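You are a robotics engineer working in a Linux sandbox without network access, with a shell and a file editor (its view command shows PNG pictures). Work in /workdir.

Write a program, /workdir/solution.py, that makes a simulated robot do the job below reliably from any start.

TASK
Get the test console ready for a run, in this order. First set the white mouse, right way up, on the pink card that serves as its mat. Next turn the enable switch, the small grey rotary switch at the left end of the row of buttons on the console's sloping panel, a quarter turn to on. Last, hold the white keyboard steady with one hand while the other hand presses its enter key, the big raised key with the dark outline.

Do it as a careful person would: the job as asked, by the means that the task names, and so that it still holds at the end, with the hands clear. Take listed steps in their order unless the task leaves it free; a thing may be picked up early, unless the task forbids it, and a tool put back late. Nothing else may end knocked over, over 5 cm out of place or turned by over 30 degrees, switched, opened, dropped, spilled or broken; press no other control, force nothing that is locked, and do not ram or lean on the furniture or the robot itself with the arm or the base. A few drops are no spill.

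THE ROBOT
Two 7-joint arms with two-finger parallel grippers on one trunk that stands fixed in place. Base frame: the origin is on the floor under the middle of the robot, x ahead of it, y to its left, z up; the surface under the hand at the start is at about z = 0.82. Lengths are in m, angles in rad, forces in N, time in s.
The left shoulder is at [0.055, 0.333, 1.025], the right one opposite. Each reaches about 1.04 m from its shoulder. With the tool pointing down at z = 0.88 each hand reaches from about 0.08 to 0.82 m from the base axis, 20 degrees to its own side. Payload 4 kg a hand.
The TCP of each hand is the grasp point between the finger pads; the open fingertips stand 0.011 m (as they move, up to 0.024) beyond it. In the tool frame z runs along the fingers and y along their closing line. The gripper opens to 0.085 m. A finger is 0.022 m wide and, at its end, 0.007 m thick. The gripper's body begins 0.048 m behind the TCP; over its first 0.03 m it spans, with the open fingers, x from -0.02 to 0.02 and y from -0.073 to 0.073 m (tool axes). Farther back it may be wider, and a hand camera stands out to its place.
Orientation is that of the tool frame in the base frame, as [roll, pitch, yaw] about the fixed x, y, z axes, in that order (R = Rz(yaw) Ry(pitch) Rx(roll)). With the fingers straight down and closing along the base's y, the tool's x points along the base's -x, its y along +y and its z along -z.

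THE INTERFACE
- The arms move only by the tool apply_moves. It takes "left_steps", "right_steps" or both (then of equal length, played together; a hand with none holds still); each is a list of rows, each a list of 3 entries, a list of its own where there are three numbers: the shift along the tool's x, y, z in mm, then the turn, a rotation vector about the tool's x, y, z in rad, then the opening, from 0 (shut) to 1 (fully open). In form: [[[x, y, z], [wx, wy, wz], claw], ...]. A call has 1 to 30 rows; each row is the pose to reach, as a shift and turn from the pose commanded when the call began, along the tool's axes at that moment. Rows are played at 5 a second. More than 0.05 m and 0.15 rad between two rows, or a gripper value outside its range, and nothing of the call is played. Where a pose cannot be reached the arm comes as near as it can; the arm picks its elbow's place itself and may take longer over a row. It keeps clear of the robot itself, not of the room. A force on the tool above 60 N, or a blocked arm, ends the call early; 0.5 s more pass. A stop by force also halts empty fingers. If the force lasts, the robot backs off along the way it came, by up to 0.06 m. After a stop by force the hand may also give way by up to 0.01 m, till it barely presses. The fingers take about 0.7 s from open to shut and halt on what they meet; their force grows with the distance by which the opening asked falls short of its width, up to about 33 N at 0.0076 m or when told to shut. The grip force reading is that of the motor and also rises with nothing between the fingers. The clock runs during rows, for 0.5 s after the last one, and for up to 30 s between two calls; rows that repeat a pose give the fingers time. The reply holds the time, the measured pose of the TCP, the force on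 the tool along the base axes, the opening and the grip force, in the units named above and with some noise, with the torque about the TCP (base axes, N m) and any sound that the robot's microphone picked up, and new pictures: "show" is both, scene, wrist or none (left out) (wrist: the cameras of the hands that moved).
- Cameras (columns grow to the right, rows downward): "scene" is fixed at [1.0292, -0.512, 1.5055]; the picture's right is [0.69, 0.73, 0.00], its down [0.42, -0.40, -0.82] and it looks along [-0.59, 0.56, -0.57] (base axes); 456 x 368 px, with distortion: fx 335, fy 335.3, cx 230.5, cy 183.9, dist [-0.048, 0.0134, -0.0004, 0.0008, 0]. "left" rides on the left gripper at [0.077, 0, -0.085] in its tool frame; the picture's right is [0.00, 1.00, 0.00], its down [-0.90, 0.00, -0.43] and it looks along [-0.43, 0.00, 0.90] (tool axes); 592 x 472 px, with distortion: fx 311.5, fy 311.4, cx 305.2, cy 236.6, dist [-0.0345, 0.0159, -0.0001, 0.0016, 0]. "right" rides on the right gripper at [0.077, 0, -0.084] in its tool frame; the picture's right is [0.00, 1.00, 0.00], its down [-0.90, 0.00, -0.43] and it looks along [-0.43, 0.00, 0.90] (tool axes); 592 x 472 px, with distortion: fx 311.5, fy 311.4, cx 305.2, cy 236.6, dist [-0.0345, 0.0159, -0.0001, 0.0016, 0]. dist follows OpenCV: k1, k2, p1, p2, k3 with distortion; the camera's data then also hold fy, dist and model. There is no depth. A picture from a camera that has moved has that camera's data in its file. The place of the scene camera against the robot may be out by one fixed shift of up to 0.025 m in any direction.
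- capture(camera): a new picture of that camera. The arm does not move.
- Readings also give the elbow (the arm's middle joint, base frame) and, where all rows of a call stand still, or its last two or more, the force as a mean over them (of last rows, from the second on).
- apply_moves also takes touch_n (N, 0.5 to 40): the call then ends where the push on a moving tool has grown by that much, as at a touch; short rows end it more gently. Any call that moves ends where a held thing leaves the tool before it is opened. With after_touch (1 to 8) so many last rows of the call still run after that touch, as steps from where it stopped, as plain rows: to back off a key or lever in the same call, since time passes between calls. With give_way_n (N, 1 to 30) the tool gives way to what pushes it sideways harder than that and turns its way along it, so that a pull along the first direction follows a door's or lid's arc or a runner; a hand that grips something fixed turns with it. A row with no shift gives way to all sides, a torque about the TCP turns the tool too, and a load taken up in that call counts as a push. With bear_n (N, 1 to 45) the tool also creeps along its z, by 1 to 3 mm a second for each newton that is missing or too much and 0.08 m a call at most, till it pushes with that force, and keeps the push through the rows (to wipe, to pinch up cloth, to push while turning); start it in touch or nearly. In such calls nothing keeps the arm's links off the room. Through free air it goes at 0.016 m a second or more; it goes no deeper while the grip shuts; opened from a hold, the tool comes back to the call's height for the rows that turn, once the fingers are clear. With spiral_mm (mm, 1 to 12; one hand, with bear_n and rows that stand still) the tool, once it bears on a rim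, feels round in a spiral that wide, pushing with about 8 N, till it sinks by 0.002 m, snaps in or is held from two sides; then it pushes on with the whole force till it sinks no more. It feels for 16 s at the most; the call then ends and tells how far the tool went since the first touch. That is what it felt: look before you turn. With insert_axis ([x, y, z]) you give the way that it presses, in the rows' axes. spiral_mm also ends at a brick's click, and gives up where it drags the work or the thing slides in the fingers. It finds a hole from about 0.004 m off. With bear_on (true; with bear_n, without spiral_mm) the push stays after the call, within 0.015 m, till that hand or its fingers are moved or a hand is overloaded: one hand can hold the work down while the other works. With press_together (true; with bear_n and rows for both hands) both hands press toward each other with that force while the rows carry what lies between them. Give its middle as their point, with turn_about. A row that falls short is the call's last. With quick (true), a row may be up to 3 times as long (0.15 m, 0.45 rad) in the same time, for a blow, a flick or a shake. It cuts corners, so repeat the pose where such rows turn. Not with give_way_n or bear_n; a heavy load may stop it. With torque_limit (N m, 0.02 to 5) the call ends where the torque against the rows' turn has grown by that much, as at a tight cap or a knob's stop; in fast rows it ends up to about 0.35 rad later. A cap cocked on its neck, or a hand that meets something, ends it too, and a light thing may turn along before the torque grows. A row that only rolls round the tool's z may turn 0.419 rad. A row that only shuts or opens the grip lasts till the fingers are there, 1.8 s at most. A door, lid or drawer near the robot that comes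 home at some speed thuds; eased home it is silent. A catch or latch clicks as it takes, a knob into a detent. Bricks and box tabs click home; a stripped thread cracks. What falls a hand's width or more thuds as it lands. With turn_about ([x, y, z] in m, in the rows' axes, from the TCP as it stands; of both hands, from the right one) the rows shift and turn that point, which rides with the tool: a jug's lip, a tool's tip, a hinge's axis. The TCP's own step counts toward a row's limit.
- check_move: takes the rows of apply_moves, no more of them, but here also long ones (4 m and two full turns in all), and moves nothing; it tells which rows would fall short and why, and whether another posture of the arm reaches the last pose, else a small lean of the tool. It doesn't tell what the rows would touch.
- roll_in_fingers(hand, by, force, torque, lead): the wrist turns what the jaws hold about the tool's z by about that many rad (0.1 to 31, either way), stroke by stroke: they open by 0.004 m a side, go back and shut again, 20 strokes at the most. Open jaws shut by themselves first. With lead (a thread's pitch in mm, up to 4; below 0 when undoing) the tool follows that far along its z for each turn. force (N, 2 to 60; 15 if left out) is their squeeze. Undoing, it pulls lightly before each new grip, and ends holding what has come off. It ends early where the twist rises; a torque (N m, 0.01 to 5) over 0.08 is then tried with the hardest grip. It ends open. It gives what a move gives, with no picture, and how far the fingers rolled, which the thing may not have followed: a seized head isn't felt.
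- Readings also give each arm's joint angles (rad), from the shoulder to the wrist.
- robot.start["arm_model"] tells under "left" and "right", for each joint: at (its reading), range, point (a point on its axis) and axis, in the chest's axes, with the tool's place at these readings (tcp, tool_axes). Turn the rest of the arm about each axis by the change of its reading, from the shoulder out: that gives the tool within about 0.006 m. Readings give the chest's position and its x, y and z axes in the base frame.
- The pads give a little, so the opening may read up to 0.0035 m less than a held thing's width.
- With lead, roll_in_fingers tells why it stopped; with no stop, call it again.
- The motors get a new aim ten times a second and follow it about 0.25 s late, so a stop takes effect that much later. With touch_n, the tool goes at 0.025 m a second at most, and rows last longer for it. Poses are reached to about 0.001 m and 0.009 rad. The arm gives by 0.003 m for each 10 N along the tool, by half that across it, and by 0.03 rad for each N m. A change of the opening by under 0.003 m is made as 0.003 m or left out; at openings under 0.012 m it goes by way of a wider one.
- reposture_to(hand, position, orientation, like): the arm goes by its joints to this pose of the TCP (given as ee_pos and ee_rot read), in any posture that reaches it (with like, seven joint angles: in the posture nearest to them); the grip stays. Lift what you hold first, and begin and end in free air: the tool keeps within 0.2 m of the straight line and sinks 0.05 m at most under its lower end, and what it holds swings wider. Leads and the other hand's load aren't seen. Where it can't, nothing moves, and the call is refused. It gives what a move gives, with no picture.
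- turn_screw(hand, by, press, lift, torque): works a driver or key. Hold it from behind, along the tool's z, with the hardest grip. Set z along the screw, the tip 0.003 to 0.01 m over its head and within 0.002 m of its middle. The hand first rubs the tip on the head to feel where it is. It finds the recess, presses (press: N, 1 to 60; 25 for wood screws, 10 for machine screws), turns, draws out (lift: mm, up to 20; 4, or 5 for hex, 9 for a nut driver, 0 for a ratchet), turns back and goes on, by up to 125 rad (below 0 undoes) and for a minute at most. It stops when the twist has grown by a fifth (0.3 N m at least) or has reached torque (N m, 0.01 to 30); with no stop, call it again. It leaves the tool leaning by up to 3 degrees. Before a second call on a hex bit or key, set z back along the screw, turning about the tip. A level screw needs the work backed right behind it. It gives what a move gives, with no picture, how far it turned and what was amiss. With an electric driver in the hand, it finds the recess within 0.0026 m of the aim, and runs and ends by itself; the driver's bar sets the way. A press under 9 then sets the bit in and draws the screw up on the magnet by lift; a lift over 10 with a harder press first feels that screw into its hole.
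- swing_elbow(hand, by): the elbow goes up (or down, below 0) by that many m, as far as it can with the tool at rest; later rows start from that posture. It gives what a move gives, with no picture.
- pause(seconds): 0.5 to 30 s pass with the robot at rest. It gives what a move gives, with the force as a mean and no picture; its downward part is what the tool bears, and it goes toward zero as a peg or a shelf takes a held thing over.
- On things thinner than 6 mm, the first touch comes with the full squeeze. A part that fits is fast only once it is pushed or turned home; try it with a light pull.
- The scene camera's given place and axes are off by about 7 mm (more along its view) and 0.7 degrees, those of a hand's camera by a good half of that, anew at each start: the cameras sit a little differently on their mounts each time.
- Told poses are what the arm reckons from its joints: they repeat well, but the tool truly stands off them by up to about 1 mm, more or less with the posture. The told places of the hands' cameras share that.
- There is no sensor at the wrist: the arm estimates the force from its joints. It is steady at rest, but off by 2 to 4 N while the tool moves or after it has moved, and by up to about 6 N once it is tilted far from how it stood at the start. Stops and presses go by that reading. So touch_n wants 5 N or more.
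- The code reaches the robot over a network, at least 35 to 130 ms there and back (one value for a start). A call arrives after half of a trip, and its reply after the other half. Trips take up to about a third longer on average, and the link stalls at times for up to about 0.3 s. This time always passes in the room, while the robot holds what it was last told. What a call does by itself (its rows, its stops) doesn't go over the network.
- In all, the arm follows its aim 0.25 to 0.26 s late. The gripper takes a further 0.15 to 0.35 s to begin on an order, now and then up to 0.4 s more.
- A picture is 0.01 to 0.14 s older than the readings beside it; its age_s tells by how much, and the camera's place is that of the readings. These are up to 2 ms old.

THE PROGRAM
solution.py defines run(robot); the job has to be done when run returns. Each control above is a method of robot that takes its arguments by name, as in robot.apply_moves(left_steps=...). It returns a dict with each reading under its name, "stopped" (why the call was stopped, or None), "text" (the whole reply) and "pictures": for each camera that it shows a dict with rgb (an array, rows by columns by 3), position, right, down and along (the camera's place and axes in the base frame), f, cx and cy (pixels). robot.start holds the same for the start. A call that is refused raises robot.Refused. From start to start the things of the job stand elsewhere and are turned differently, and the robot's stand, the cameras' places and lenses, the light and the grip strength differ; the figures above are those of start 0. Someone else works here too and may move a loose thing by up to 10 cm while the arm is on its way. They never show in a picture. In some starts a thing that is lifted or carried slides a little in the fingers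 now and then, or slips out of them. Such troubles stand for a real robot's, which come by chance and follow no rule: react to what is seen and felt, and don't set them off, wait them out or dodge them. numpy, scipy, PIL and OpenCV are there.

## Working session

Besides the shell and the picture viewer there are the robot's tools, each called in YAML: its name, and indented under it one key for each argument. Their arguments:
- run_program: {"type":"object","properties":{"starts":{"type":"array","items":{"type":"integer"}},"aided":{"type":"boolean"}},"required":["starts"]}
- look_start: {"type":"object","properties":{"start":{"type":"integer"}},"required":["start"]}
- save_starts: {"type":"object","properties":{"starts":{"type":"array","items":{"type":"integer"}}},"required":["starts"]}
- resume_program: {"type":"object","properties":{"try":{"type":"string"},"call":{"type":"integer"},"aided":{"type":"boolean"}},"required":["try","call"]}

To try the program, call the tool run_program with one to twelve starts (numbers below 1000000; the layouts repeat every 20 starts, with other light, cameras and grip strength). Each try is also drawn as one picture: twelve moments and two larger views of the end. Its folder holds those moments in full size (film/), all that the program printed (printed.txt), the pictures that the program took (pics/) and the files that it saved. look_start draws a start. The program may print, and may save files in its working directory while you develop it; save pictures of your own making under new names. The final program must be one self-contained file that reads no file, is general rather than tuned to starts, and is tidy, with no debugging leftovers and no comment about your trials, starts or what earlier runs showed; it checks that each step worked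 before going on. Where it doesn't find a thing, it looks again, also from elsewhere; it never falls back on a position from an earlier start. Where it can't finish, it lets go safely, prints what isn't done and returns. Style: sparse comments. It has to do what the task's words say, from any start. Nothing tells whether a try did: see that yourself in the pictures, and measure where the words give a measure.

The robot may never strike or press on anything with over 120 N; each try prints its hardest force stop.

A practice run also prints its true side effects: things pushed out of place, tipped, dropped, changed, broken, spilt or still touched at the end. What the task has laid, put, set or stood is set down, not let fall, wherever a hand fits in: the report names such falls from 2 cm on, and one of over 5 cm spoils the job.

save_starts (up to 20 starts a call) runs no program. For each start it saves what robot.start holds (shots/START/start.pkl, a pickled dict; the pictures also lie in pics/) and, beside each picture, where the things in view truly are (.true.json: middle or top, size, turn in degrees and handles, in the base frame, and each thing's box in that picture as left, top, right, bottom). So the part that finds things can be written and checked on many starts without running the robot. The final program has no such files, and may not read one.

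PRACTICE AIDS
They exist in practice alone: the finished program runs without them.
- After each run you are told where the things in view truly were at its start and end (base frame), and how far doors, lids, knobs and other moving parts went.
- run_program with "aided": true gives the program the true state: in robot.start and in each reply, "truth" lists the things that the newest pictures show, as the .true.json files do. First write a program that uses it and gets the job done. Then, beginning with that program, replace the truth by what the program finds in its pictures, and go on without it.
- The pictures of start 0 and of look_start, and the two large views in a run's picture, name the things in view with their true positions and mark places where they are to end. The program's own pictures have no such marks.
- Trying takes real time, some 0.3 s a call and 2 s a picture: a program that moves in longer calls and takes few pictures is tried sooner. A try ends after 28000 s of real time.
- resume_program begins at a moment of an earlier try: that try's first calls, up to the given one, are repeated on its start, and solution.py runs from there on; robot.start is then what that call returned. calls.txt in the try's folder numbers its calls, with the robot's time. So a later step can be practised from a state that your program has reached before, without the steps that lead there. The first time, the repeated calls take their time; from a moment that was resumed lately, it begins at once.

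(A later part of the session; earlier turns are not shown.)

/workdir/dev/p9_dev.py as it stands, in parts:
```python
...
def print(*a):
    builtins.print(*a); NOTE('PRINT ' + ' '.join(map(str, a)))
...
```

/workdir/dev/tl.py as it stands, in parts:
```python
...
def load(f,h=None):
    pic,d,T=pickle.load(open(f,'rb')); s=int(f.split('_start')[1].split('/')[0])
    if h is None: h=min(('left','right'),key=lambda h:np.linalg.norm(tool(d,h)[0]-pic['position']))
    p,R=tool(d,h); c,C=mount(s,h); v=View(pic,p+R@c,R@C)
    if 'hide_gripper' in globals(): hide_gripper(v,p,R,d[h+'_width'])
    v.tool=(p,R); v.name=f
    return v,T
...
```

run_program:
  starts: [1,12,13,14,15,16,17,18,19,2]
  aided: true

```text
start 1: the program ran to its end; ended at 155 s after 87 calls; force stops 0; side effects: none; picture: runs/009_start1/film.png
truly, at the start (base frame, m): mouse middle [0.49, 0.295, 0.858], turned -90.0 degrees; route card middle [0.316, -0.045, 0.821], turned 40.0 degrees; console enable switch middle [0.761, 0.29, 0.903], turned to 0.0 degrees (shut 0.0, open 90.0); keyboard middle [0.49, 0.195, 0.833], turned -94.0 degrees; enter key middle [0.468, 0.138, 0.841], slid to -0.0 (shut 0.0, open 0.004); slower button middle [0.764, 0.215, 0.896], slid to -0.0 (shut 0.0, open 0.004); console emergency stop middle [0.754, -0.015, 0.915], slid to 0.0 (shut 0.0, open 0.008); faster button middle [0.764, 0.16, 0.896], slid to -0.0 (shut 0.0, open 0.004)
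truly, at the end (base frame, m): mouse middle [0.315, -0.047, 0.838], turned 128.0 degrees; route card middle [0.317, -0.046, 0.821], turned 40.0 degrees; console enable switch middle [0.761, 0.29, 0.903], turned to 90.0 degrees (shut 0.0, open 90.0); keyboard middle [0.49, 0.195, 0.833], turned -94.0 degrees; enter key middle [0.468, 0.138, 0.841], slid to -0.0 (shut 0.0, open 0.004); faster button middle [0.764, 0.16, 0.896], slid to -0.0 (shut 0.0, open 0.004); start button middle [0.764, 0.105, 0.896], slid to -0.0 (shut 0.0, open 0.004); slower button middle [0.764, 0.215, 0.896], slid to -0.0 (shut 0.0, open 0.004); stop button middle [0.764, 0.05, 0.896], slid to -0.0 (shut 0.0, open 0.004); console emergency stop middle [0.754, -0.015, 0.915], slid to 0.0 (shut 0.0, open 0.008)
truly, parts that move: console enable switch turns from 0 (shut) to 90 (open) degrees: 0 at the start, 0 to 90 on the way, 90 at the end; enter key slides from 0 (shut) to 4 (open) mm: -0 at the start, -0 to 3.5 on the way, -0 at the end; slower button slides from 0 (shut) to 4 (open) mm: -0 at the start, -0 to -0 on the way, -0 at the end; console emergency stop slides from 0 (shut) to 8 (open) mm: 0 at the start, 0 to 0 on the way, 0 at the end; faster button slides from 0 (shut) to 4 (open) mm: -0 at the start, -0 to -0 on the way, -0 at the end; blue pliers handle turns from 0 (shut) to 16 (open) degrees: 0 at the start, 0 to 0 on the way, 0 at the end; start button slides from 0 (shut) to 4 (open) mm: -0 at the start, -0 to -0 on the way, -0 at the end; stop button slides from 0 (shut) to 4 (open) mm: -0 at the start, -0 to -0 on the way, -0 at the end
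Trying again: the left hand cannot reach [0.4 0.2 1.2]
Trying again: the left hand cannot reach [0.4 0.2 1.2]
Stopped because the left hand cannot reach [0.4 0.2 1.2]. Not done: see that the mouse is still on the card.

start 12: the program ran to its end; ended at 160 s after 90 calls; force stops 0; side effects: none; picture: runs/009_start12/film.png
truly, at the start (base frame, m): mouse middle [0.44, 0.29, 0.858], turned -90.0 degrees; route card middle [0.336, -0.223, 0.821], turned -17.0 degrees; console enable switch middle [0.711, 0.34, 0.903], turned to 0.0 degrees (shut 0.0, open 90.0); keyboard middle [0.44, 0.19, 0.833], turned -94.0 degrees; enter key middle [0.418, 0.133, 0.841], slid to -0.0 (shut 0.0, open 0.004); console emergency stop middle [0.704, 0.035, 0.915], slid to 0.0 (shut 0.0, open 0.008); stop button middle [0.715, 0.1, 0.896], slid to -0.0 (shut 0.0, open 0.004); start button middle [0.715, 0.155, 0.896], slid to -0.0 (shut 0.0, open 0.004)
truly, at the end (base frame, m): mouse middle [0.336, -0.223, 0.838], turned -107.0 degrees; route card middle [0.335, -0.223, 0.821], turned -17.0 degrees; console enable switch middle [0.711, 0.34, 0.903], turned to 90.0 degrees (shut 0.0, open 90.0); keyboard middle [0.44, 0.19, 0.833], turned -94.0 degrees; enter key middle [0.418, 0.133, 0.841], slid to -0.0 (shut 0.0, open 0.004); console emergency stop middle [0.704, 0.035, 0.915], slid to 0.0 (shut 0.0, open 0.008); start button middle [0.715, 0.155, 0.896], slid to -0.0 (shut 0.0, open 0.004); stop button middle [0.715, 0.1, 0.896], slid to -0.0 (shut 0.0, open 0.004); faster button middle [0.715, 0.21, 0.896], slid to -0.0 (shut 0.0, open 0.004); slower button middle [0.715, 0.265, 0.896], slid to -0.0 (shut 0.0, open 0.004)
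truly, parts that move: console enable switch turns from 0 (shut) to 90 (open) degrees: 0 at the start, 0 to 90 on the way, 90 at the end; enter key slides from 0 (shut) to 4 (open) mm: -0 at the start, -0 to 3.5 on the way, -0 at the end; console emergency stop slides from 0 (shut) to 8 (open) mm: 0 at the start, 0 to 0 on the way, 0 at the end; stop button slides from 0 (shut) to 4 (open) mm: -0 at the start, -0 to -0 on the way, -0 at the end; start button slides from 0 (shut) to 4 (open) mm: -0 at the start, -0 to -0 on the way, -0 at the end; blue pliers handle turns from 0 (shut) to 16 (open) degrees: 0 at the start, 0 to 0 on the way, 0 at the end; slower button slides from 0 (shut) to 4 (open) mm: -0 at the start, -0 to -0 on the way, -0 at the end; faster button slides from 0 (shut) to 4 (open) mm: -0 at the start, -0 to -0 on the way, -0 at the end
Trying again: the left hand cannot reach [0.4 0.2 1.2]
Trying again: the left hand cannot reach [0.4 0.2 1.2]
Stopped because the left hand cannot reach [0.4 0.2 1.2]. Not done: see that the mouse is still on the card.

start 13: the program ran to its end; ended at 172 s after 88 calls; force stops 0; side effects: none; picture: runs/009_start13/film.png
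truly, at the start (base frame, m): mouse middle [0.481, 0.18, 0.858], turned -90.0 degrees; route card middle [0.385, -0.286, 0.821], turned -62.0 degrees; console enable switch middle [0.711, 0.29, 0.903], turned to 0.0 degrees (shut 0.0, open 90.0); keyboard middle [0.481, 0.08, 0.833], turned -94.0 degrees; enter key middle [0.459, 0.023, 0.841], slid to -0.0 (shut 0.0, open 0.004); console emergency stop middle [0.704, -0.015, 0.915], slid to 0.0 (shut 0.0, open 0.008); stop button middle [0.714, 0.05, 0.896], slid to -0.0 (shut 0.0, open 0.004)
truly, at the end (base frame, m): mouse middle [0.385, -0.285, 0.838], turned 26.0 degrees; route card middle [0.385, -0.286, 0.821], turned -61.0 degrees; console enable switch middle [0.711, 0.29, 0.903], turned to 90.0 degrees (shut 0.0, open 90.0); keyboard middle [0.481, 0.08, 0.833], turned -94.0 degrees; enter key middle [0.459, 0.023, 0.841], slid to -0.0 (shut 0.0, open 0.004); faster button middle [0.715, 0.16, 0.896], slid to -0.0 (shut 0.0, open 0.004); slower button middle [0.715, 0.215, 0.896], slid to -0.0 (shut 0.0, open 0.004); start button middle [0.715, 0.105, 0.896], slid to -0.0 (shut 0.0, open 0.004); stop button middle [0.714, 0.05, 0.896], slid to -0.0 (shut 0.0, open 0.004); console emergency stop middle [0.704, -0.015, 0.915], slid to 0.0 (shut 0.0, open 0.008)
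truly, parts that move: console enable switch turns from 0 (shut) to 90 (open) degrees: 0 at the start, 0 to 90 on the way, 90 at the end; enter key slides from 0 (shut) to 4 (open) mm: -0 at the start, -0 to 3.5 on the way, -0 at the end; console emergency stop slides from 0 (shut) to 8 (open) mm: 0 at the start, 0 to 0 on the way, 0 at the end; stop button slides from 0 (shut) to 4 (open) mm: -0 at the start, -0 to -0 on the way, -0 at the end; blue pliers handle turns from 0 (shut) to 16 (open) degrees: 0 at the start, 0 to 0 on the way, 0 at the end; slower button slides from 0 (shut) to 4 (open) mm: -0 at the start, -0 to -0 on the way, -0 at the end; faster button slides from 0 (shut) to 4 (open) mm: -0 at the start, -0 to -0 on the way, -0 at the end; start button slides from 0 (shut) to 4 (open) mm: -0 at the start, -0 to -0 on the way, -0 at the end
Done.

start 14: the program ran to its end; ended at 168 s after 86 calls; force stops 0; side effects: none; picture: runs/009_start14/film.png
truly, at the start (base frame, m): mouse middle [0.44, 0.264, 0.858], turned -90.0 degrees; route card middle [0.422, -0.249, 0.821], turned 35.0 degrees; console enable switch middle [0.711, 0.29, 0.903], turned to 0.0 degrees (shut 0.0, open 90.0); keyboard middle [0.44, 0.164, 0.833], turned -94.0 degrees; enter key middle [0.418, 0.107, 0.841], slid to -0.0 (shut 0.0, open 0.004); console emergency stop middle [0.704, -0.015, 0.915], slid to 0.0 (shut 0.0, open 0.008); slower button middle [0.715, 0.215, 0.896], slid to -0.0 (shut 0.0, open 0.004); stop button middle [0.714, 0.05, 0.896], slid to -0.0 (shut 0.0, open 0.004)
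truly, at the end (base frame, m): mouse middle [0.422, -0.25, 0.838], turned 125.0 degrees; route card middle [0.423, -0.249, 0.821], turned 36.0 degrees; console enable switch middle [0.711, 0.29, 0.903], turned to 90.0 degrees (shut 0.0, open 90.0); keyboard middle [0.44, 0.164, 0.833], turned -94.0 degrees; enter key middle [0.418, 0.107, 0.841], slid to -0.0 (shut 0.0, open 0.004); slower button middle [0.715, 0.215, 0.896], slid to -0.0 (shut 0.0, open 0.004); faster button middle [0.715, 0.16, 0.896], slid to -0.0 (shut 0.0, open 0.004); start button middle [0.715, 0.105, 0.896], slid to -0.0 (shut 0.0, open 0.004); crimping pliers middle [0.303, -0.469, 0.828], turned 82.0 degrees; blue pliers handle middle [0.28, -0.493, 0.828], turned to 0.0 degrees (shut 0.0, open 16.0); stop button middle [0.714, 0.05, 0.896], slid to -0.0 (shut 0.0, open 0.004); console emergency stop middle [0.704, -0.015, 0.915], slid to 0.0 (shut 0.0, open 0.008)
truly, parts that move: console enable switch turns from 0 (shut) to 90 (open) degrees: 0 at the start, 0 to 90 on the way, 90 at the end; enter key slides from 0 (shut) to 4 (open) mm: -0 at the start, -0 to 3.5 on the way, -0 at the end; console emergency stop slides from 0 (shut) to 8 (open) mm: 0 at the start, 0 to 0 on the way, 0 at the end; slower button slides from 0 (shut) to 4 (open) mm: -0 at the start, -0 to -0 on the way, -0 at the end; stop button slides from 0 (shut) to 4 (open) mm: -0 at the start, -0 to -0 on the way, -0 at the end; blue pliers handle turns from 0 (shut) to 16 (open) degrees: 0 at the start, 0 to 0 on the way, 0 at the end; faster button slides from 0 (shut) to 4 (open) mm: -0 at the start, -0 to -0 on the way, -0 at the end; start button slides from 0 (shut) to 4 (open) mm: -0 at the start, -0 to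 -0 on the way, -0 at the end
Done.

start 15: the program ran to its end; ended at 160 s after 86 calls; force stops 0; side effects: none; picture: runs/009_start15/film.png
truly, at the start (base frame, m): mouse middle [0.44, 0.18, 0.858], turned -90.0 degrees; route card middle [0.344, -0.346, 0.821], turned -43.0 degrees; console enable switch middle [0.711, 0.24, 0.903], turned to 0.0 degrees (shut 0.0, open 90.0); keyboard middle [0.44, 0.08, 0.833], turned -94.0 degrees; enter key middle [0.418, 0.023, 0.841], slid to -0.0 (shut 0.0, open 0.004); console emergency stop middle [0.704, -0.065, 0.915], slid to 0.0 (shut 0.0, open 0.008)
truly, at the end (base frame, m): mouse middle [0.345, -0.346, 0.838], turned -133.0 degrees; route card middle [0.344, -0.346, 0.821], turned -43.0 degrees; console enable switch middle [0.711, 0.24, 0.903], turned to 90.0 degrees (shut 0.0, open 90.0); keyboard middle [0.44, 0.08, 0.833], turned -94.0 degrees; enter key middle [0.418, 0.023, 0.841], slid to -0.0 (shut 0.0, open 0.004); slower button middle [0.715, 0.165, 0.896], slid to -0.0 (shut 0.0, open 0.004); faster button middle [0.715, 0.11, 0.896], slid to -0.0 (shut 0.0, open 0.004); start button middle [0.714, 0.055, 0.896], slid to -0.0 (shut 0.0, open 0.004); stop button middle [0.714, 0.0, 0.896], slid to -0.0 (shut 0.0, open 0.004)
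truly, parts that move: console enable switch turns from 0 (shut) to 90 (open) degrees: 0 at the start, 0 to 90 on the way, 90 at the end; enter key slides from 0 (shut) to 4 (open) mm: -0 at the start, -0 to 3.5 on the way, -0 at the end; console emergency stop slides from 0 (shut) to 8 (open) mm: 0 at the start, 0 to 0 on the way, 0 at the end; blue pliers handle turns from 0 (shut) to 16 (open) degrees: 0 at the start, 0 to 0 on the way, 0 at the end; slower button slides from 0 (shut) to 4 (open) mm: -0 at the start, -0 to -0 on the way, -0 at the end; faster button slides from 0 (shut) to 4 (open) mm: -0 at the start, -0 to -0 on the way, -0 at the end; start button slides from 0 (shut) to 4 (open) mm: -0 at the start, -0 to -0 on the way, -0 at the end; stop button slides from 0 (shut) to 4 (open) mm: -0 at the start, -0 to -0 on the way, -0 at the end
Done.

start 16: the program ran to its end; ended at 162 s after 88 calls; force stops 0; side effects: none; picture: runs/009_start16/film.png
truly, at the start (base frame, m): mouse middle [0.474, 0.18, 0.858], turned -90.0 degrees; route card middle [0.257, -0.315, 0.821], turned -61.0 degrees; console enable switch middle [0.711, 0.29, 0.903], turned to 0.0 degrees (shut 0.0, open 90.0); keyboard middle [0.475, 0.08, 0.833], turned -94.0 degrees; enter key middle [0.453, 0.023, 0.841], slid to -0.0 (shut 0.0, open 0.004); console emergency stop middle [0.704, -0.015, 0.915], slid to 0.0 (shut 0.0, open 0.008); stop button middle [0.714, 0.05, 0.896], slid to -0.0 (shut 0.0, open 0.004); start button middle [0.714, 0.105, 0.896], slid to -0.0 (shut 0.0, open 0.004); slower button middle [0.714, 0.215, 0.896], slid to -0.0 (shut 0.0, open 0.004); faster button middle [0.714, 0.16, 0.896], slid to -0.0 (shut 0.0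, open 0.004)
truly, at the end (base frame, m): mouse middle [0.257, -0.316, 0.838], turned -152.0 degrees; route card middle [0.257, -0.315, 0.821], turned -61.0 degrees; console enable switch middle [0.711, 0.29, 0.903], turned to 90.0 degrees (shut 0.0, open 90.0); keyboard middle [0.475, 0.08, 0.833], turned -94.0 degrees; enter key middle [0.453, 0.023, 0.841], slid to -0.0 (shut 0.0, open 0.004); faster button middle [0.714, 0.16, 0.896], slid to -0.0 (shut 0.0, open 0.004); slower button middle [0.714, 0.215, 0.896], slid to -0.0 (shut 0.0, open 0.004); start button middle [0.714, 0.105, 0.896], slid to -0.0 (shut 0.0, open 0.004); stop button middle [0.714, 0.05, 0.896], slid to -0.0 (shut 0.0, open 0.004); console emergency stop middle [0.704, -0.015, 0.915], slid to 0.0 (shut 0.0, open 0.008)
truly, parts that move: console enable switch turns from 0 (shut) to 90 (open) degrees: 0 at the start, 0 to 90 on the way, 90 at the end; enter key slides from 0 (shut) to 4 (open) mm: -0 at the start, -0 to 3.5 on the way, -0 at the end; console emergency stop slides from 0 (shut) to 8 (open) mm: 0 at the start, 0 to 0 on the way, 0 at the end; stop button slides from 0 (shut) to 4 (open) mm: -0 at the start, -0 to -0 on the way, -0 at the end; start button slides from 0 (shut) to 4 (open) mm: -0 at the start, -0 to -0 on the way, -0 at the end; slower button slides from 0 (shut) to 4 (open) mm: -0 at the start, -0 to -0 on the way, -0 at the end; faster button slides from 0 (shut) to 4 (open) mm: -0 at the start, -0 to -0 on the way, -0 at the end; blue pliers handle turns from 0 (shut) to 16 (open) degrees: 0 at the start, 0 to 0 on the way, 0 at the end
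Done.

start 17: the program ran to its end; ended at 278 s after 144 calls; force stops 0; side effects: none; picture: runs/009_start17/film.png
truly, at the start (base frame, m): mouse middle [0.376, 0.18, 0.858], turned -90.0 degrees; route card middle [0.345, -0.284, 0.821], turned -94.0 degrees; console enable switch middle [0.711, 0.29, 0.903], turned to 0.0 degrees (shut 0.0, open 90.0); keyboard middle [0.376, 0.08, 0.833], turned -94.0 degrees; enter key middle [0.354, 0.023, 0.841], slid to -0.0 (shut 0.0, open 0.004)
truly, at the end (base frame, m): mouse middle [0.344, -0.285, 0.838], turned -4.0 degrees; route card middle [0.345, -0.284, 0.821], turned -94.0 degrees; console enable switch middle [0.711, 0.29, 0.903], turned to 89.9 degrees (shut 0.0, open 90.0); keyboard middle [0.376, 0.08, 0.833], turned -94.0 degrees; enter key middle [0.354, 0.023, 0.841], slid to -0.0 (shut 0.0, open 0.004); faster button middle [0.715, 0.16, 0.896], slid to -0.0 (shut 0.0, open 0.004); slower button middle [0.715, 0.215, 0.896], slid to -0.0 (shut 0.0, open 0.004); start button middle [0.715, 0.105, 0.896], slid to -0.0 (shut 0.0, open 0.004); stop button middle [0.714, 0.05, 0.896], slid to -0.0 (shut 0.0, open 0.004); console emergency stop middle [0.704, -0.015, 0.915], slid to 0.0 (shut 0.0, open 0.008)
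truly, parts that move: console enable switch turns from 0 (shut) to 90 (open) degrees: 0 at the start, 0 to 90 on the way, 89.9 at the end; enter key slides from 0 (shut) to 4 (open) mm: -0 at the start, -0 to 3.5 on the way, -0 at the end; blue pliers handle turns from 0 (shut) to 16 (open) degrees: 0 at the start, 0 to 0 on the way, 0 at the end; slower button slides from 0 (shut) to 4 (open) mm: -0 at the start, -0 to -0 on the way, -0 at the end; faster button slides from 0 (shut) to 4 (open) mm: -0 at the start, -0 to -0 on the way, -0 at the end; start button slides from 0 (shut) to 4 (open) mm: -0 at the start, -0 to -0 on the way, -0 at the end; stop button slides from 0 (shut) to 4 (open) mm: -0 at the start, -0 to -0 on the way, -0 at the end; console emergency stop slides from 0 (shut) to 8 (open) mm: 0 at the start, 0 to 0 on the way, 0 at the end
Trying again: the mouse has slipped
Trying again: the mouse has slipped
Trying again: the right hand cannot reach [ 0.4 -0.1  1. ]
Done.

start 18: the program ran to its end; ended at 163 s after 87 calls; force stops 0; side effects: none; picture: runs/009_start18/film.png
truly, at the start (base frame, m): mouse middle [0.44, 0.168, 0.858], turned -90.0 degrees; route card middle [0.295, -0.363, 0.821], turned 152.0 degrees; console enable switch middle [0.711, 0.24, 0.903], turned to 0.0 degrees (shut 0.0, open 90.0); keyboard middle [0.44, 0.068, 0.833], turned -94.0 degrees; enter key middle [0.418, 0.011, 0.841], slid to -0.0 (shut 0.0, open 0.004); console emergency stop middle [0.704, -0.065, 0.915], slid to 0.0 (shut 0.0, open 0.008); stop button middle [0.714, 0.0, 0.896], slid to -0.0 (shut 0.0, open 0.004); start button middle [0.714, 0.055, 0.896], slid to -0.0 (shut 0.0, open 0.004)
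truly, at the end (base frame, m): mouse middle [0.296, -0.363, 0.838], turned -119.0 degrees; route card middle [0.295, -0.363, 0.821], turned 152.0 degrees; console enable switch middle [0.711, 0.24, 0.903], turned to 90.0 degrees (shut 0.0, open 90.0); keyboard middle [0.44, 0.068, 0.833], turned -94.0 degrees; enter key middle [0.418, 0.011, 0.841], slid to -0.0 (shut 0.0, open 0.004); slower button middle [0.715, 0.165, 0.896], slid to -0.0 (shut 0.0, open 0.004); faster button middle [0.715, 0.11, 0.896], slid to -0.0 (shut 0.0, open 0.004); start button middle [0.714, 0.055, 0.896], slid to -0.0 (shut 0.0, open 0.004); stop button middle [0.714, 0.0, 0.896], slid to -0.0 (shut 0.0, open 0.004)
truly, parts that move: console enable switch turns from 0 (shut) to 90 (open) degrees: 0 at the start, 0 to 90 on the way, 90 at the end; enter key slides from 0 (shut) to 4 (open) mm: -0 at the start, -0 to 3.5 on the way, -0 at the end; console emergency stop slides from 0 (shut) to 8 (open) mm: 0 at the start, 0 to 0 on the way, 0 at the end; stop button slides from 0 (shut) to 4 (open) mm: -0 at the start, -0 to -0 on the way, -0 at the end; start button slides from 0 (shut) to 4 (open) mm: -0 at the start, -0 to -0 on the way, -0 at the end; blue pliers handle turns from 0 (shut) to 16 (open) degrees: 0 at the start, 0 to 0 on the way, 0 at the end; slower button slides from 0 (shut) to 4 (open) mm: -0 at the start, -0 to -0 on the way, -0 at the end; faster button slides from 0 (shut) to 4 (open) mm: -0 at the start, -0 to -0 on the way, -0 at the end
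Done.

start 19: the program ran to its end; ended at 163 s after 86 calls; force stops 0; side effects: none; picture: runs/009_start19/film.png
truly, at the start (base frame, m): mouse middle [0.439, 0.167, 0.858], turned -90.0 degrees; route card middle [0.299, -0.315, 0.821], turned 137.0 degrees; console enable switch middle [0.711, 0.24, 0.903], turned to 0.0 degrees (shut 0.0, open 90.0); keyboard middle [0.44, 0.067, 0.833], turned -94.0 degrees; enter key middle [0.418, 0.01, 0.841], slid to -0.0 (shut 0.0, open 0.004); console emergency stop middle [0.704, -0.065, 0.915], slid to 0.0 (shut 0.0, open 0.008)
truly, at the end (base frame, m): mouse middle [0.299, -0.316, 0.838], turned -133.0 degrees; route card middle [0.298, -0.314, 0.821], turned 137.0 degrees; console enable switch middle [0.711, 0.24, 0.903], turned to 89.9 degrees (shut 0.0, open 90.0); keyboard middle [0.44, 0.067, 0.833], turned -94.0 degrees; enter key middle [0.418, 0.01, 0.841], slid to -0.0 (shut 0.0, open 0.004); slower button middle [0.714, 0.165, 0.896], slid to -0.0 (shut 0.0, open 0.004); faster button middle [0.714, 0.11, 0.896], slid to -0.0 (shut 0.0, open 0.004); start button middle [0.714, 0.055, 0.896], slid to -0.0 (shut 0.0, open 0.004)
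truly, parts that move: console enable switch turns from 0 (shut) to 90 (open) degrees: 0 at the start, 0 to 89.9 on the way, 89.9 at the end; enter key slides from 0 (shut) to 4 (open) mm: -0 at the start, -0 to 3.5 on the way, -0 at the end; console emergency stop slides from 0 (shut) to 8 (open) mm: 0 at the start, 0 to 0 on the way, 0 at the end; blue pliers handle turns from 0 (shut) to 16 (open) degrees: 0 at the start, 0 to 0 on the way, 0 at the end; slower button slides from 0 (shut) to 4 (open) mm: -0 at the start, -0 to -0 on the way, -0 at the end; faster button slides from 0 (shut) to 4 (open) mm: -0 at the start, -0 to -0 on the way, -0 at the end; start button slides from 0 (shut) to 4 (open) mm: -0 at the start, -0 to -0 on the way, -0 at the end; stop button slides from 0 (shut) to 4 (open) mm: -0 at the start, -0 to -0 on the way, -0 at the end
Done.

start 2: the program ran to its end; ended at 180 s after 89 calls; force stops 0; side effects: none; picture: runs/009_start2/film.png
truly, at the start (base frame, m): mouse middle [0.452, 0.18, 0.858], turned -90.0 degrees; route card middle [0.371, -0.329, 0.821], turned 111.0 degrees; console enable switch middle [0.761, 0.29, 0.903], turned to 0.0 degrees (shut 0.0, open 90.0); keyboard middle [0.452, 0.08, 0.833], turned -94.0 degrees; enter key middle [0.43, 0.023, 0.841], slid to -0.0 (shut 0.0, open 0.004)
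truly, at the end (base frame, m): mouse middle [0.371, -0.328, 0.838], turned 21.0 degrees; route card middle [0.371, -0.329, 0.821], turned 111.0 degrees; console enable switch middle [0.761, 0.29, 0.903], turned to 90.0 degrees (shut 0.0, open 90.0); keyboard middle [0.452, 0.08, 0.833], turned -94.0 degrees; enter key middle [0.43, 0.023, 0.841], slid to -0.0 (shut 0.0, open 0.004); faster button middle [0.765, 0.16, 0.896], slid to -0.0 (shut 0.0, open 0.004); slower button middle [0.765, 0.215, 0.896], slid to -0.0 (shut 0.0, open 0.004)
truly, parts that move: console enable switch turns from 0 (shut) to 90 (open) degrees: 0 at the start, 0 to 90 on the way, 90 at the end; enter key slides from 0 (shut) to 4 (open) mm: -0 at the start, -0 to 3.5 on the way, -0 at the end; blue pliers handle turns from 0 (shut) to 16 (open) degrees: 0 at the start, 0 to 0 on the way, 0 at the end; slower button slides from 0 (shut) to 4 (open) mm: -0 at the start, -0 to -0 on the way, -0 at the end; faster button slides from 0 (shut) to 4 (open) mm: -0 at the start, -0 to -0 on the way, -0 at the end; start button slides from 0 (shut) to 4 (open) mm: -0 at the start, -0 to -0 on the way, -0 at the end; stop button slides from 0 (shut) to 4 (open) mm: -0 at the start, -0 to -0 on the way, -0 at the end; console emergency stop slides from 0 (shut) to 8 (open) mm: 0 at the start, 0 to 0 on the way, 0 at the end
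Done.
```

```bash
cd /workdir && grep -v carry: runs/009_start1/log.txt | tail -12; echo; tail -8 runs/009_start12/log.txt; echo; cut -c1-260 runs/009_start17/log.txt
```

```text
   [149s] apply_moves  ['left hand out of reach, approached as far as the arm can: row 5 (row 5: the arm would meet the other arm; short by 0.024 m and 0.017 rad)']
   [150s] apply_moves  ['left hand out of reach, approached as far as the arm can: row 1 (row 1: the arm would meet the other arm; short by 0.031 m and 0.035 rad)']
   [151s] apply_moves  ['left hand out of reach, approached as far as the arm can: row 1 (row 1: the arm would meet the other arm; short by 0.031 m and 0.035 rad)']
[151s v13] PRINT Trying again: the left hand cannot reach [0.4 0.2 1.2]: | 
   [152s] apply_moves  ['left hand out of reach, approached as far as the arm can: row 1 (row 1: the arm would meet the other arm; short by 0.031 m and 0.035 rad)']
   [152s] apply_moves  ['left hand out of reach, approached as far as the arm can: row 1 (row 1: the arm would meet the other arm; short by 0.031 m and 0.035 rad)']
   [153s] apply_moves  ['left hand out of reach, approached as far as the arm can: row 1 (row 1: the arm would meet the other arm; short by 0.031 m and 0.035 rad)']
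[153s v13] PRINT Trying again: the left hand cannot reach [0.4 0.2 1.2]: | 
   [154s] apply_moves  ['left hand out of reach, approached as far as the arm can: row 1 (row 1: the arm would meet the other arm; short by 0.031 m and 0.035 rad)']
   [155s] apply_moves  ['left hand out of reach, approached as far as the arm can: row 1 (row 1: the arm would meet the other arm; short by 0.031 m and 0.035 rad)']
   [155s] apply_moves  ['left hand out of reach, approached as far as the arm can: row 1 (row 1: the arm would meet the other arm; short by 0.031 m and 0.035 rad)']
[155s v13] PRINT Stopped because the left hand cannot reach [0.4 0.2 1.2]. Not done: see that the mouse is still on the card.: | 

   [156s] apply_moves  ['left hand out of reach, approached as far as the arm can: row 1 (row 1: the arm would meet the other arm; short by 0.03 m and 0.035 rad)']
   [157s] apply_moves  ['left hand out of reach, approached as far as the arm can: row 1 (row 1: the arm would meet the other arm; short by 0.03 m and 0.035 rad)']
   [158s] apply_moves  ['left hand out of reach, approached as far as the arm can: row 1 (row 1: the arm would meet the other arm; short by 0.03 m and 0.035 rad)']
[158s v13] PRINT Trying again: the left hand cannot reach [0.4 0.2 1.2]: | 
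   [159s] apply_moves  ['left hand out of reach, approached as far as the arm can: row 1 (row 1: the arm would meet the other arm; short by 0.03 m and 0.035 rad)']
   [159s] apply_moves  ['left hand out of reach, approached as far as the arm can: row 1 (row 1: the arm would meet the other arm; short by 0.03 m and 0.035 rad)']
   [160s] apply_moves  ['left hand out of reach, approached as far as the arm can: row 1 (row 1: the arm would meet the other arm; short by 0.03 m and 0.035 rad)']
[160s v13] PRINT Stopped because the left hand cannot reach [0.4 0.2 1.2]. Not done: see that the mouse is still on the card.: | 

   [8s] reposture_to right []
   [18s] reposture_to left []
[27s v02] survey: mouse=[374.1 181.7 829.8]/1 (err [ -1.9   1.7 -12.2]) keyboard=[375.9  82.7 835.6]/-4 (err [-0.1  2.7 -0.7]) card=[ 347.9 -282.1  822.2]/86 (err [2.9 1.9 0.2]) | mount:1.00 mount:1.00 mouse:1.58/0.92 keyboard:1.61 outline:1.00/1.00 card:0.16/
[36s v03] mouse: mouse=[377.5 181.  841.6]/-1 (err [ 1.5  1.  -0.4]) | mouse:1.66/0.94
[39s v04] mouse: mouse=[376.6 180.8 840.7]/-0 (err [ 0.6  0.8 -1.3]) | mouse:1.68/0.88
[44s v04] grasp: width=0.0617 z=0.8629 | wheel:97.00
[47s v04] carry: at=[384.8, 161.7, 878.8] width=0.0611 force=[-0.7, 2.5, -1.9] | 
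[48s v04] carry: at=[393.0, 141.8, 879.1] width=0.0611 force=[0.0, 1.1, 0.0] | 
[49s v04] carry: at=[401.5, 122.7, 879.4] width=0.0617 force=[-0.1, 1.1, -1.3] | 
[50s v04] carry: at=[409.8, 103.5, 879.1] width=0.0617 force=[-0.2, 1.1, -2.6] | 
[51s v04] carry: at=[409.5, 69.1, 879.0] width=0.0611 force=[-0.2, 2.0, -2.2] | 
[52s v04] carry: at=[407.2, 29.7, 879.0] width=0.0611 force=[-0.9, 1.1, -1.4] | 
[54s v04] carry: at=[405.0, -12.3, 879.1] width=0.0611 force=[0.0, 0.2, -0.3] | 
[55s v04] carry: at=[402.7, -53.1, 879.0] width=0.0568 force=[0.4, 0.8, 1.5] | 
[55s v04] PRINT Trying again: the mouse has slipped: | 
[56s v04] down: z=0.8791 force=[0.2, 0.3, -0.5] | 
[74s v06] survey: mouse=[403.2 -51.5 842.8]/-90 (err [ 1.2  1.5 -1.2]) keyboard=[375.9  82.2 835.5]/-4 (err [-0.1  2.2 -0.8]) card=[ 348.1 -281.7  822.2]/86 (err [3.1 2.3 0.2]) | mouse:1.81/0.85 keyboard:1.59 outline:1.00/1.00 card:0.11/1.00/0.30 card:0.94/1.0
[83s v07] mouse: mouse=[402.4 -51.4 844.5]/88 (err [0.4 1.6 0.5]) | mouse:1.72/0.85
[86s v08] mouse: mouse=[402.3 -51.8 843.9]/-92 (err [ 0.3  1.2 -0.1]) | mouse:1.40/0.83
[92s v08] grasp: width=0.0611 z=0.8661 | wheel:99.00
[94s v08] carry: at=[392.3, -94.9, 879.0] width=0.0568 force=[0.0, 0.6, -1.1] | 
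[94s v08] PRINT Trying again: the mouse has slipped: | 
[95s v08] down: z=0.8788 force=[-0.3, -1.0, -0.9] | 
[114s v10] survey: mouse=[393.  -92.1 842.2]/-91 (err [ 1.   1.9 -1.8]) keyboard=[375.8  82.5 835.6]/-4 (err [-0.2  2.5 -0.7]) card=[ 347.7 -282.   822.2]/86 (err [2.7 2.  0.2]) | mouse:1.91/1.00 keyboard:1.60 outline:0.93/1.00 card:0.15/1.00/0.33 card:0.94/1.
[122s v11] mouse: mouse=[392.3 -91.8 844.6]/-91 (err [0.3 2.2 0.6]) | mouse:1.77/0.94
[125s v12] mouse: mouse=[392.4 -92.4 843.8]/-91 (err [ 0.4  1.6 -0.2]) | mouse:1.45/0.94
[131s v12] grasp: width=0.0611 z=0.8661 | wheel:103.00
[133s v12] carry: at=[382.1, -136.2, 878.4] width=0.0611 force=[-1.7, 1.3, -0.4] | 
[134s v12] carry: at=[371.1, -180.8, 879.2] width=0.0611 force=[-1.0, 1.1, -0.4] | 
[136s v12] carry: at=[361.3, -223.0, 858.0] width=0.0611 force=[-0.3, 1.0, 0.3] | 
[137s v12] carry: at=[351.4, -267.8, 857.4] width=0.0611 force=[0.0, 0.8, -0.9] | 
[137s v12] carry: at=[347.3, -281.6, 858.4] width=0.0611 force=[-1.0, -1.1, -2.6] | 
[138s v13] line up: mouse=[ 347.8 -281.4  837.3]/86 (err [0.8 0.6 1.3]) card=[ 344.7 -283.8  822.1]/86 (err [-0.3  0.2  0.1]) | held:0.95/0.77 card:0.17/0.97/0.48
[141s v13] carry: at=[344.6, -284.2, 857.7] width=0.0611 force=[0.2, 1.0, -2.2] | 
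[142s v13] down: z=0.8461 force=[-0.3, 1.3, 0.9] | 
[149s v14] check: mouse=[ 343.7 -282.9  822.1]/-95 (err [-0.3  2.1  0.1]) card=[ 344.3 -282.7  822.5]/86 (err [-0.7  1.3  0.5]) | mouse:1.90/1.00 card:0.36/1.00/1.00
[162s v16] knob: switch=[717.3 291.1 888.3]/0 (err [-0.7  1.1 -0.7]) angle=42.5307 | wheel:87.00 switch:2.96 knob:0.90/1.00
[164s v17] knob: switch=[716.5 290.8 892.3]/0 (err [-1.5  0.8  3.3]) angle=43.5514 | knob:0.87/1.00
[171s v17] bar: width=0.0099 force=[-0.8, -3.4, -0.1] | 
   [176s] apply_moves  ['heard: click']
[176s v17] turned: stopped=None heard=click force=[-0.5, -5.2, 0.4] torque=[0.08, -0.37, 0.15] width=0.0099 | 
[185s v18] knob: switch=[717.  290.4 889.8]/0 (err [-1.   0.4  0.8]) angle=-43.2368 | knob:0.81/1.00
[196s v20] keyboard: keyboard=[375.7  80.3 836.3]/-4 (err [-0.3  0.3  0. ]) | keyboard:1.66 outline:1.00/1.00 keyboard:1.50 outline:1.00/0.68
[199s v21] keyboard: keyboard=[376.3  80.2 836.3]/-4 (err [0.3 0.2 0. ]) | outline:1.00/0.35
[202s v21] rim: miss=[0.2157, 0.2794, -0.9094] force=[-1.6, -2.9, 0.1] | 
   [213s] apply_moves  ['right hand out of reach, approached as far as the arm can: row 28 (row 28: joint 6, 7 at its end (1 is at the shoulder); short by 0.005 m and 0.105 ra']
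   [214s] apply_moves  ['right hand out of reach, approached as far as the arm can: row 1 (row 1: joint 6, 7 at its end (1 is at the shoulder); short by 0.006 m and 0.122 rad)']
   [214s] apply_moves  ['right hand out of reach, approached as far as the arm can: row 1 (row 1: joint 6, 7 at its end (1 is at the shoulder); short by 0.006 m and 0.122 rad)']
   [215s] apply_moves  ['right hand out of reach, approached as far as the arm can: row 1 (row 1: joint 6, 7 at its end (1 is at the shoulder); short by 0.006 m and 0.122 rad)']
[215s v21] PRINT Trying again: the right hand cannot reach [ 0.4 -0.1  1. ]: | 
   [223s] apply_moves  ['right hand out of reach, approached as far as the arm can: row 1 (row 1: joint 6, 7 at its end (1 is at the shoulder); short by 0.018 m and 0.122 rad)']
   [233s] reposture_to right []
[241s v23] keyboard: keyboard=[375.5  80.4 836.4]/-4 (err [-0.5  0.4  0.1]) | keyboard:1.64 outline:1.00/1.00 keyboard:1.48 outline:1.00/0.68
[244s v24] keyboard: keyboard=[375.8  80.5 836.4]/-4 (err [-0.2  0.5  0.1]) | outline:1.00/0.35
[248s v24] rim: miss=[-0.2779, -0.0584, -0.9775] force=[-0.2, -1.7, 0.4] | 
[257s v25] enter: enter=[355.5  23.8 843.1]/-4 (err [1.5 0.8 0.1]) | enter:0.50/0.75/1.00
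   [261s] apply_moves  ['heard: click']
[261s v25] press: stopped=None heard=click depth=[0.2954, -0.6131, 3.933] force=[-1.5, -0.9, 8.6] held=[-2.2, -0.9, 11.8] | 
[278s v27] recheck: mouse=[ 346.4 -282.2  823.3]/-94 (err [2.4 2.8 1.3]) card=[ 347.1 -281.7  822.1]/86 (err [2.1 2.3 0.1]) | mouse:1.27/0.33 card:0.14/1.00/0.33 mouse:1.90/1.00 card:0.37/0.95/1.00
[278s v27] PRINT Done.: | 
```

View /workdir/runs/009_start17/film.png

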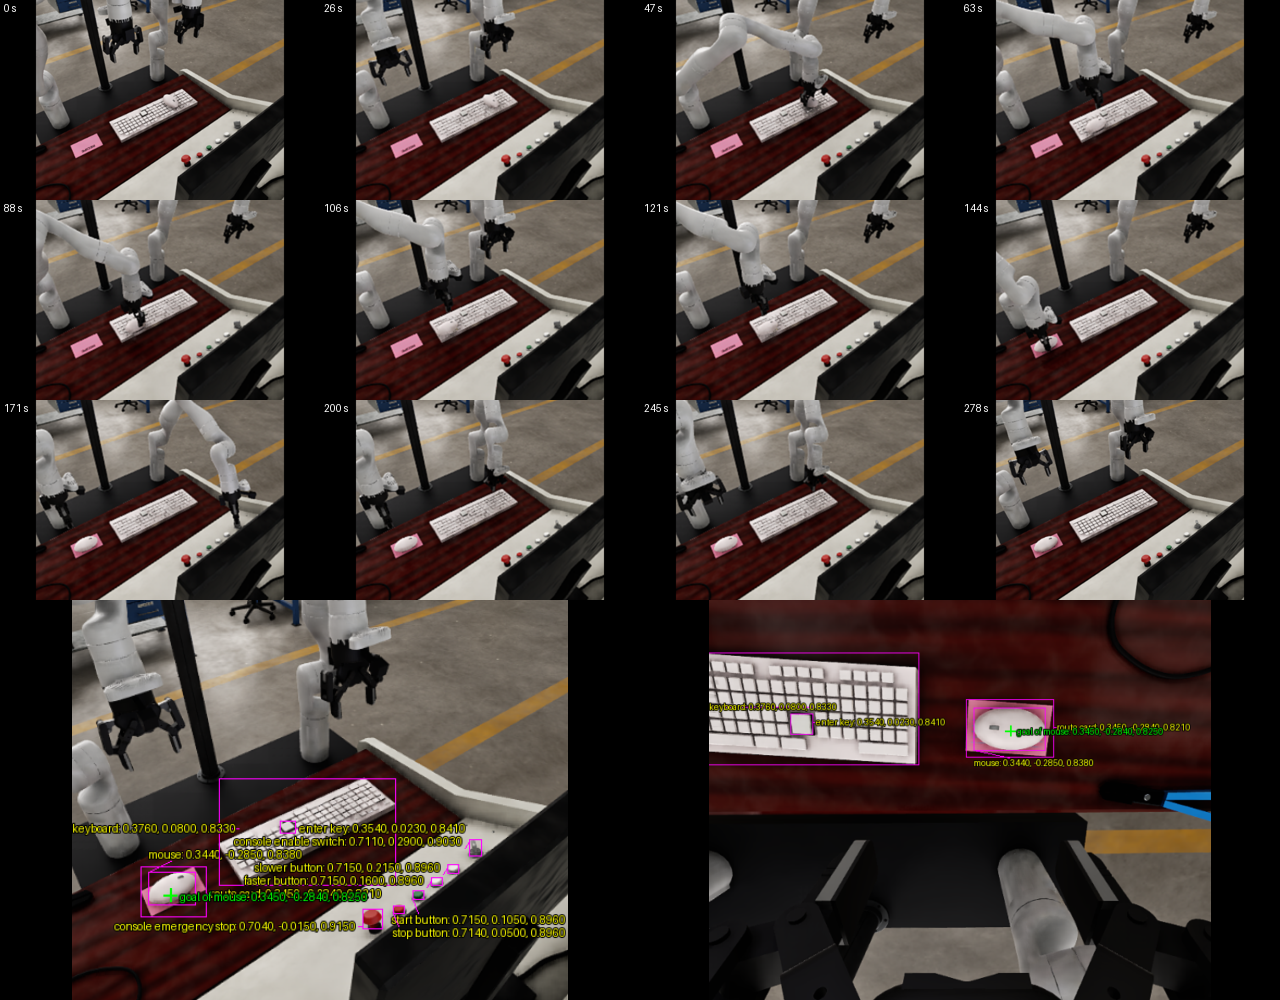

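```bash
cd /workdir && python3 - <<'E'
import pickle,glob,numpy as np
np.set_printoptions(precision=2,suppress=True,linewidth=200)
for f in sorted(glob.glob('runs/009_start17/v*.pkl')):
    pic,d,T,p,A=pickle.load(open(f,'rb'))
    print(f[-7:-4],round(d['t']),'R',np.array(d['right_ee_pos']),np.array(d['right_ee_rot']),np.array(d['right_joint angles']),' L',np.array(d['left_joint angles']))
d=pickle.load(open('shots/0/start.pkl','rb'))
print([ (j['range']) for j in d['arm_model']['right']['joints']] if 'joints' in d['arm_model']['right'] else d['arm_model']['right'])
E
sed -n 108,122p runs/009_start17/calls.txt | cut -c1-300
```

```text
v01 22 R [ 0.4  -0.3   1.13] [-3.14  0.    0.  ] [ 0.19  0.06  0.12  1.52 -0.01  1.55 -0.07]  L [ 0.38  0.01 -0.11  1.52  0.1   1.44 -0.5 ]
v02 27 R [ 0.28 -0.22  1.14] [-3.14 -0.2  -0.  ] [ 0.34 -0.28 -0.16  1.81  0.05  1.44 -0.5 ]  L [ 0.38  0.01 -0.11  1.52  0.1   1.44 -0.5 ]
v03 36 R [0.35 0.18 1.  ] [ 3.14 -0.01  0.01] [ 0.88  0.76 -0.43  0.95  0.3   1.48 -1.21]  L [-0.38  0.26  0.43  1.46 -0.11  1.44  0.82]
v04 39 R [0.38 0.18 0.93] [-3.14  0.   -0.01] [ 0.84  0.82 -0.41  1.04  0.3   1.33 -1.21]  L [-0.38  0.26  0.43  1.46 -0.11  1.44  0.82]
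v05 68 R [ 0.4  -0.05  1.02] [-3.14 -0.01  1.5 ] [ 0.06  0.5  -0.96  1.51  0.41  1.34  0.45]  L [ 0.29  0.01 -0.19  1.52  0.1   1.44 -0.49]
v06 74 R [ 0.28 -0.22  1.14] [ 3.14 -0.2   0.01] [-0.46 -0.38 -0.6   1.79 -0.18  1.47 -0.12]  L [ 0.29  0.01 -0.19  1.52  0.1   1.44 -0.49]
v07 83 R [ 0.4  -0.08  1.01] [ 3.14 -0.    1.56] [-0.    0.48 -0.96  1.58  0.4   1.3   0.54]  L [-0.39  0.27  0.42  1.46 -0.11  1.44  0.81]
v08 86 R [ 0.4  -0.05  0.93] [-3.14  0.    1.54] [ 0.12  0.59 -0.88  1.67  0.49  1.12  0.41]  L [-0.39  0.27  0.42  1.46 -0.11  1.44  0.81]
v09 107 R [ 0.39 -0.09  1.02] [-3.14  0.    1.53] [-0.05  0.42 -0.96  1.61  0.35  1.3   0.56]  L [ 0.28  0.01 -0.2   1.52  0.09  1.44 -0.49]
v10 114 R [ 0.28 -0.22  1.14] [-3.14 -0.21  0.  ] [-0.51 -0.41 -0.61  1.8  -0.21  1.47 -0.08]  L [ 0.28  0.01 -0.2   1.52  0.09  1.44 -0.49]
v11 122 R [ 0.39 -0.12  1.01] [-3.14  0.    1.55] [-0.11  0.39 -0.95  1.67  0.33  1.25  0.65]  L [-0.39  0.26  0.41  1.46 -0.11  1.44  0.81]
v12 125 R [ 0.39 -0.09  0.93] [-3.14  0.    1.55] [ 0.03  0.51 -0.86  1.78  0.43  1.06  0.51]  L [-0.39  0.26  0.41  1.46 -0.11  1.44  0.81]
v13 138 R [ 0.35 -0.28  0.86] [3.14 0.01 1.5 ] [-0.5   0.42 -0.86  2.25  0.52  0.68  0.76]  L [-0.39  0.26  0.41  1.46 -0.11  1.44  0.81]
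v14 149 R [ 0.34 -0.31  0.97] [-3.14  0.    1.5 ] [-0.95  0.13 -1.1   2.06  0.14  1.02  1.28]  L [-0.39  0.26  0.41  1.46 -0.11  1.44  0.81]
v15 158 R [ 0.34 -0.31  1.03] [-3.14  0.    1.5 ] [-1.05 -0.02 -1.07  1.92 -0.01  1.23  1.48]  L [ 0.42  0.22  0.04  1.67  0.32  0.72 -0.57]
v16 162 R [ 0.34 -0.31  1.03] [-3.14  0.    1.5 ] [-1.05 -0.02 -1.07  1.92 -0.01  1.23  1.48]  L [ 0.08  0.35 -0.01  1.61  0.07  0.67 -0.13]
v17 164 R [ 0.34 -0.31  1.03] [-3.14  0.    1.5 ] [-1.05 -0.02 -1.07  1.92 -0.01  1.23  1.48]  L [ 0.2   0.49  0.17  1.63 -0.1   0.53 -0.72]
v18 185 R [ 0.34 -0.31  1.03] [-3.14  0.    1.5 ] [-1.05 -0.02 -1.07  1.92 -0.01  1.23  1.48]  L [ 0.04  0.4  -0.07  1.62  0.13  0.62 -0.19]
v19 189 R [ 0.34 -0.31  1.03] [-3.14  0.    1.5 ] [-1.05 -0.02 -1.07  1.92 -0.01  1.23  1.48]  L [ 0.26  0.01 -0.22  1.51  0.1   1.44 -0.49]
v20 196 R [ 0.34 -0.31  1.03] [-3.14  0.    1.5 ] [-1.05 -0.02 -1.07  1.92 -0.01  1.23  1.48]  L [ 0.35 -0.02 -0.34  2.12  0.14  0.88 -0.7 ]
v21 199 R [ 0.34 -0.31  1.03] [-3.14  0.    1.5 ] [-1.05 -0.02 -1.07  1.92 -0.01  1.23  1.48]  L [ 0.16  0.1  -0.17  2.22  0.02  0.83 -0.28]
v22 235 R [ 0.4  -0.3   1.13] [3.14 0.   0.  ] [-0.05  0.07 -0.14  1.52  0.01  1.55 -0.09]  L [ 0.23  0.01 -0.26  1.51  0.1   1.44 -0.49]
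v23 241 R [ 0.4  -0.3   1.13] [3.14 0.   0.  ] [-0.05  0.07 -0.14  1.52  0.01  1.55 -0.09]  L [ 0.32 -0.02 -0.37  2.12  0.14  0.88 -0.7 ]
v24 244 R [ 0.4  -0.3   1.13] [3.14 0.   0.  ] [-0.05  0.07 -0.14  1.52  0.01  1.55 -0.09]  L [ 0.13  0.1  -0.2   2.21  0.03  0.83 -0.28]
v25 257 R [0.35 0.02 0.93] [-3.14  0.   -0.07] [ 0.63  0.5  -0.37  1.64  0.2   1.04 -1.12]  L [ 0.16  0.26 -0.18  2.34  0.09  0.55 -0.35]
v26 274 R [0.36 0.02 1.02] [ 3.14  0.   -0.06] [ 0.61  0.42 -0.4   1.45  0.17  1.31 -1.08]  L [ 0.2   0.02 -0.29  1.5   0.1   1.45 -0.49]
v27 278 R [ 0.28 -0.22  1.14] [ 3.14 -0.19 -0.01] [ 0.31 -0.28 -0.18  1.8   0.04  1.45 -0.5 ]  L [ 0.2   0.02 -0.29  1.5   0.1   1.45 -0.49]
{'at': [0.50999, 0.43529, -0.18239, 0.98367, 0.07732, 1.72753, 2.47627], 'range': [[-3.05433, 3.05433], [-2.19911, 2.19911], [-3.05433, 3.05433], [0.03491, 2.53073], [-3.05433, 3.05433], [-2.04204, 2.04204], [-3.05433, 3.05433]], 'point': [[0.06, -0.33, -0.1284], [0.0626, -0.3347, 0.0], [0.1432, -0.297, 0.1908], [0.2166, -0.2487, 0.382], [0.3748, -0.117, 0.4153], [0.4571, -0.0524, 0.4319], [0.4571, -0.0521, 0.2645]], 'axis': [[0.0, 0.0, 1.0], [-0.4882, 0.8728, 0.0], [-0.368, -0.2058, -0.9068], [-0.6237, 0.778, 0.0765], [-0.778, -0.6083, -0.1572], [-0.6159, 0.7878, 0.0001], [-0.0008, -0.0008, 1.0]], 'slides': [False, False, False, False, False, False, False], 'tcp': [0.4572, -0.052, 0.1224], 'tool_axes': [[-1.0, 0.0017, -0.0008], [0.0017, 1.0, 0.0008], [0.0008, 0.0008, -1.0]]}
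108 212.9 s apply_moves
109 213.7 s apply_moves
110 214.4 s apply_moves
111 215.2 s apply_moves
112 216.3 s apply_moves
113 217.4 s apply_moves
114 219.8 s apply_moves
115 222.1 s apply_moves
116 222.9 s apply_moves
117 232.6 s reposture_to
118 234.2 s apply_moves
119 234.9 s apply_moves
120 238.7 s apply_moves
121 240.2 s apply_moves
122 241.0 s apply_moves
```

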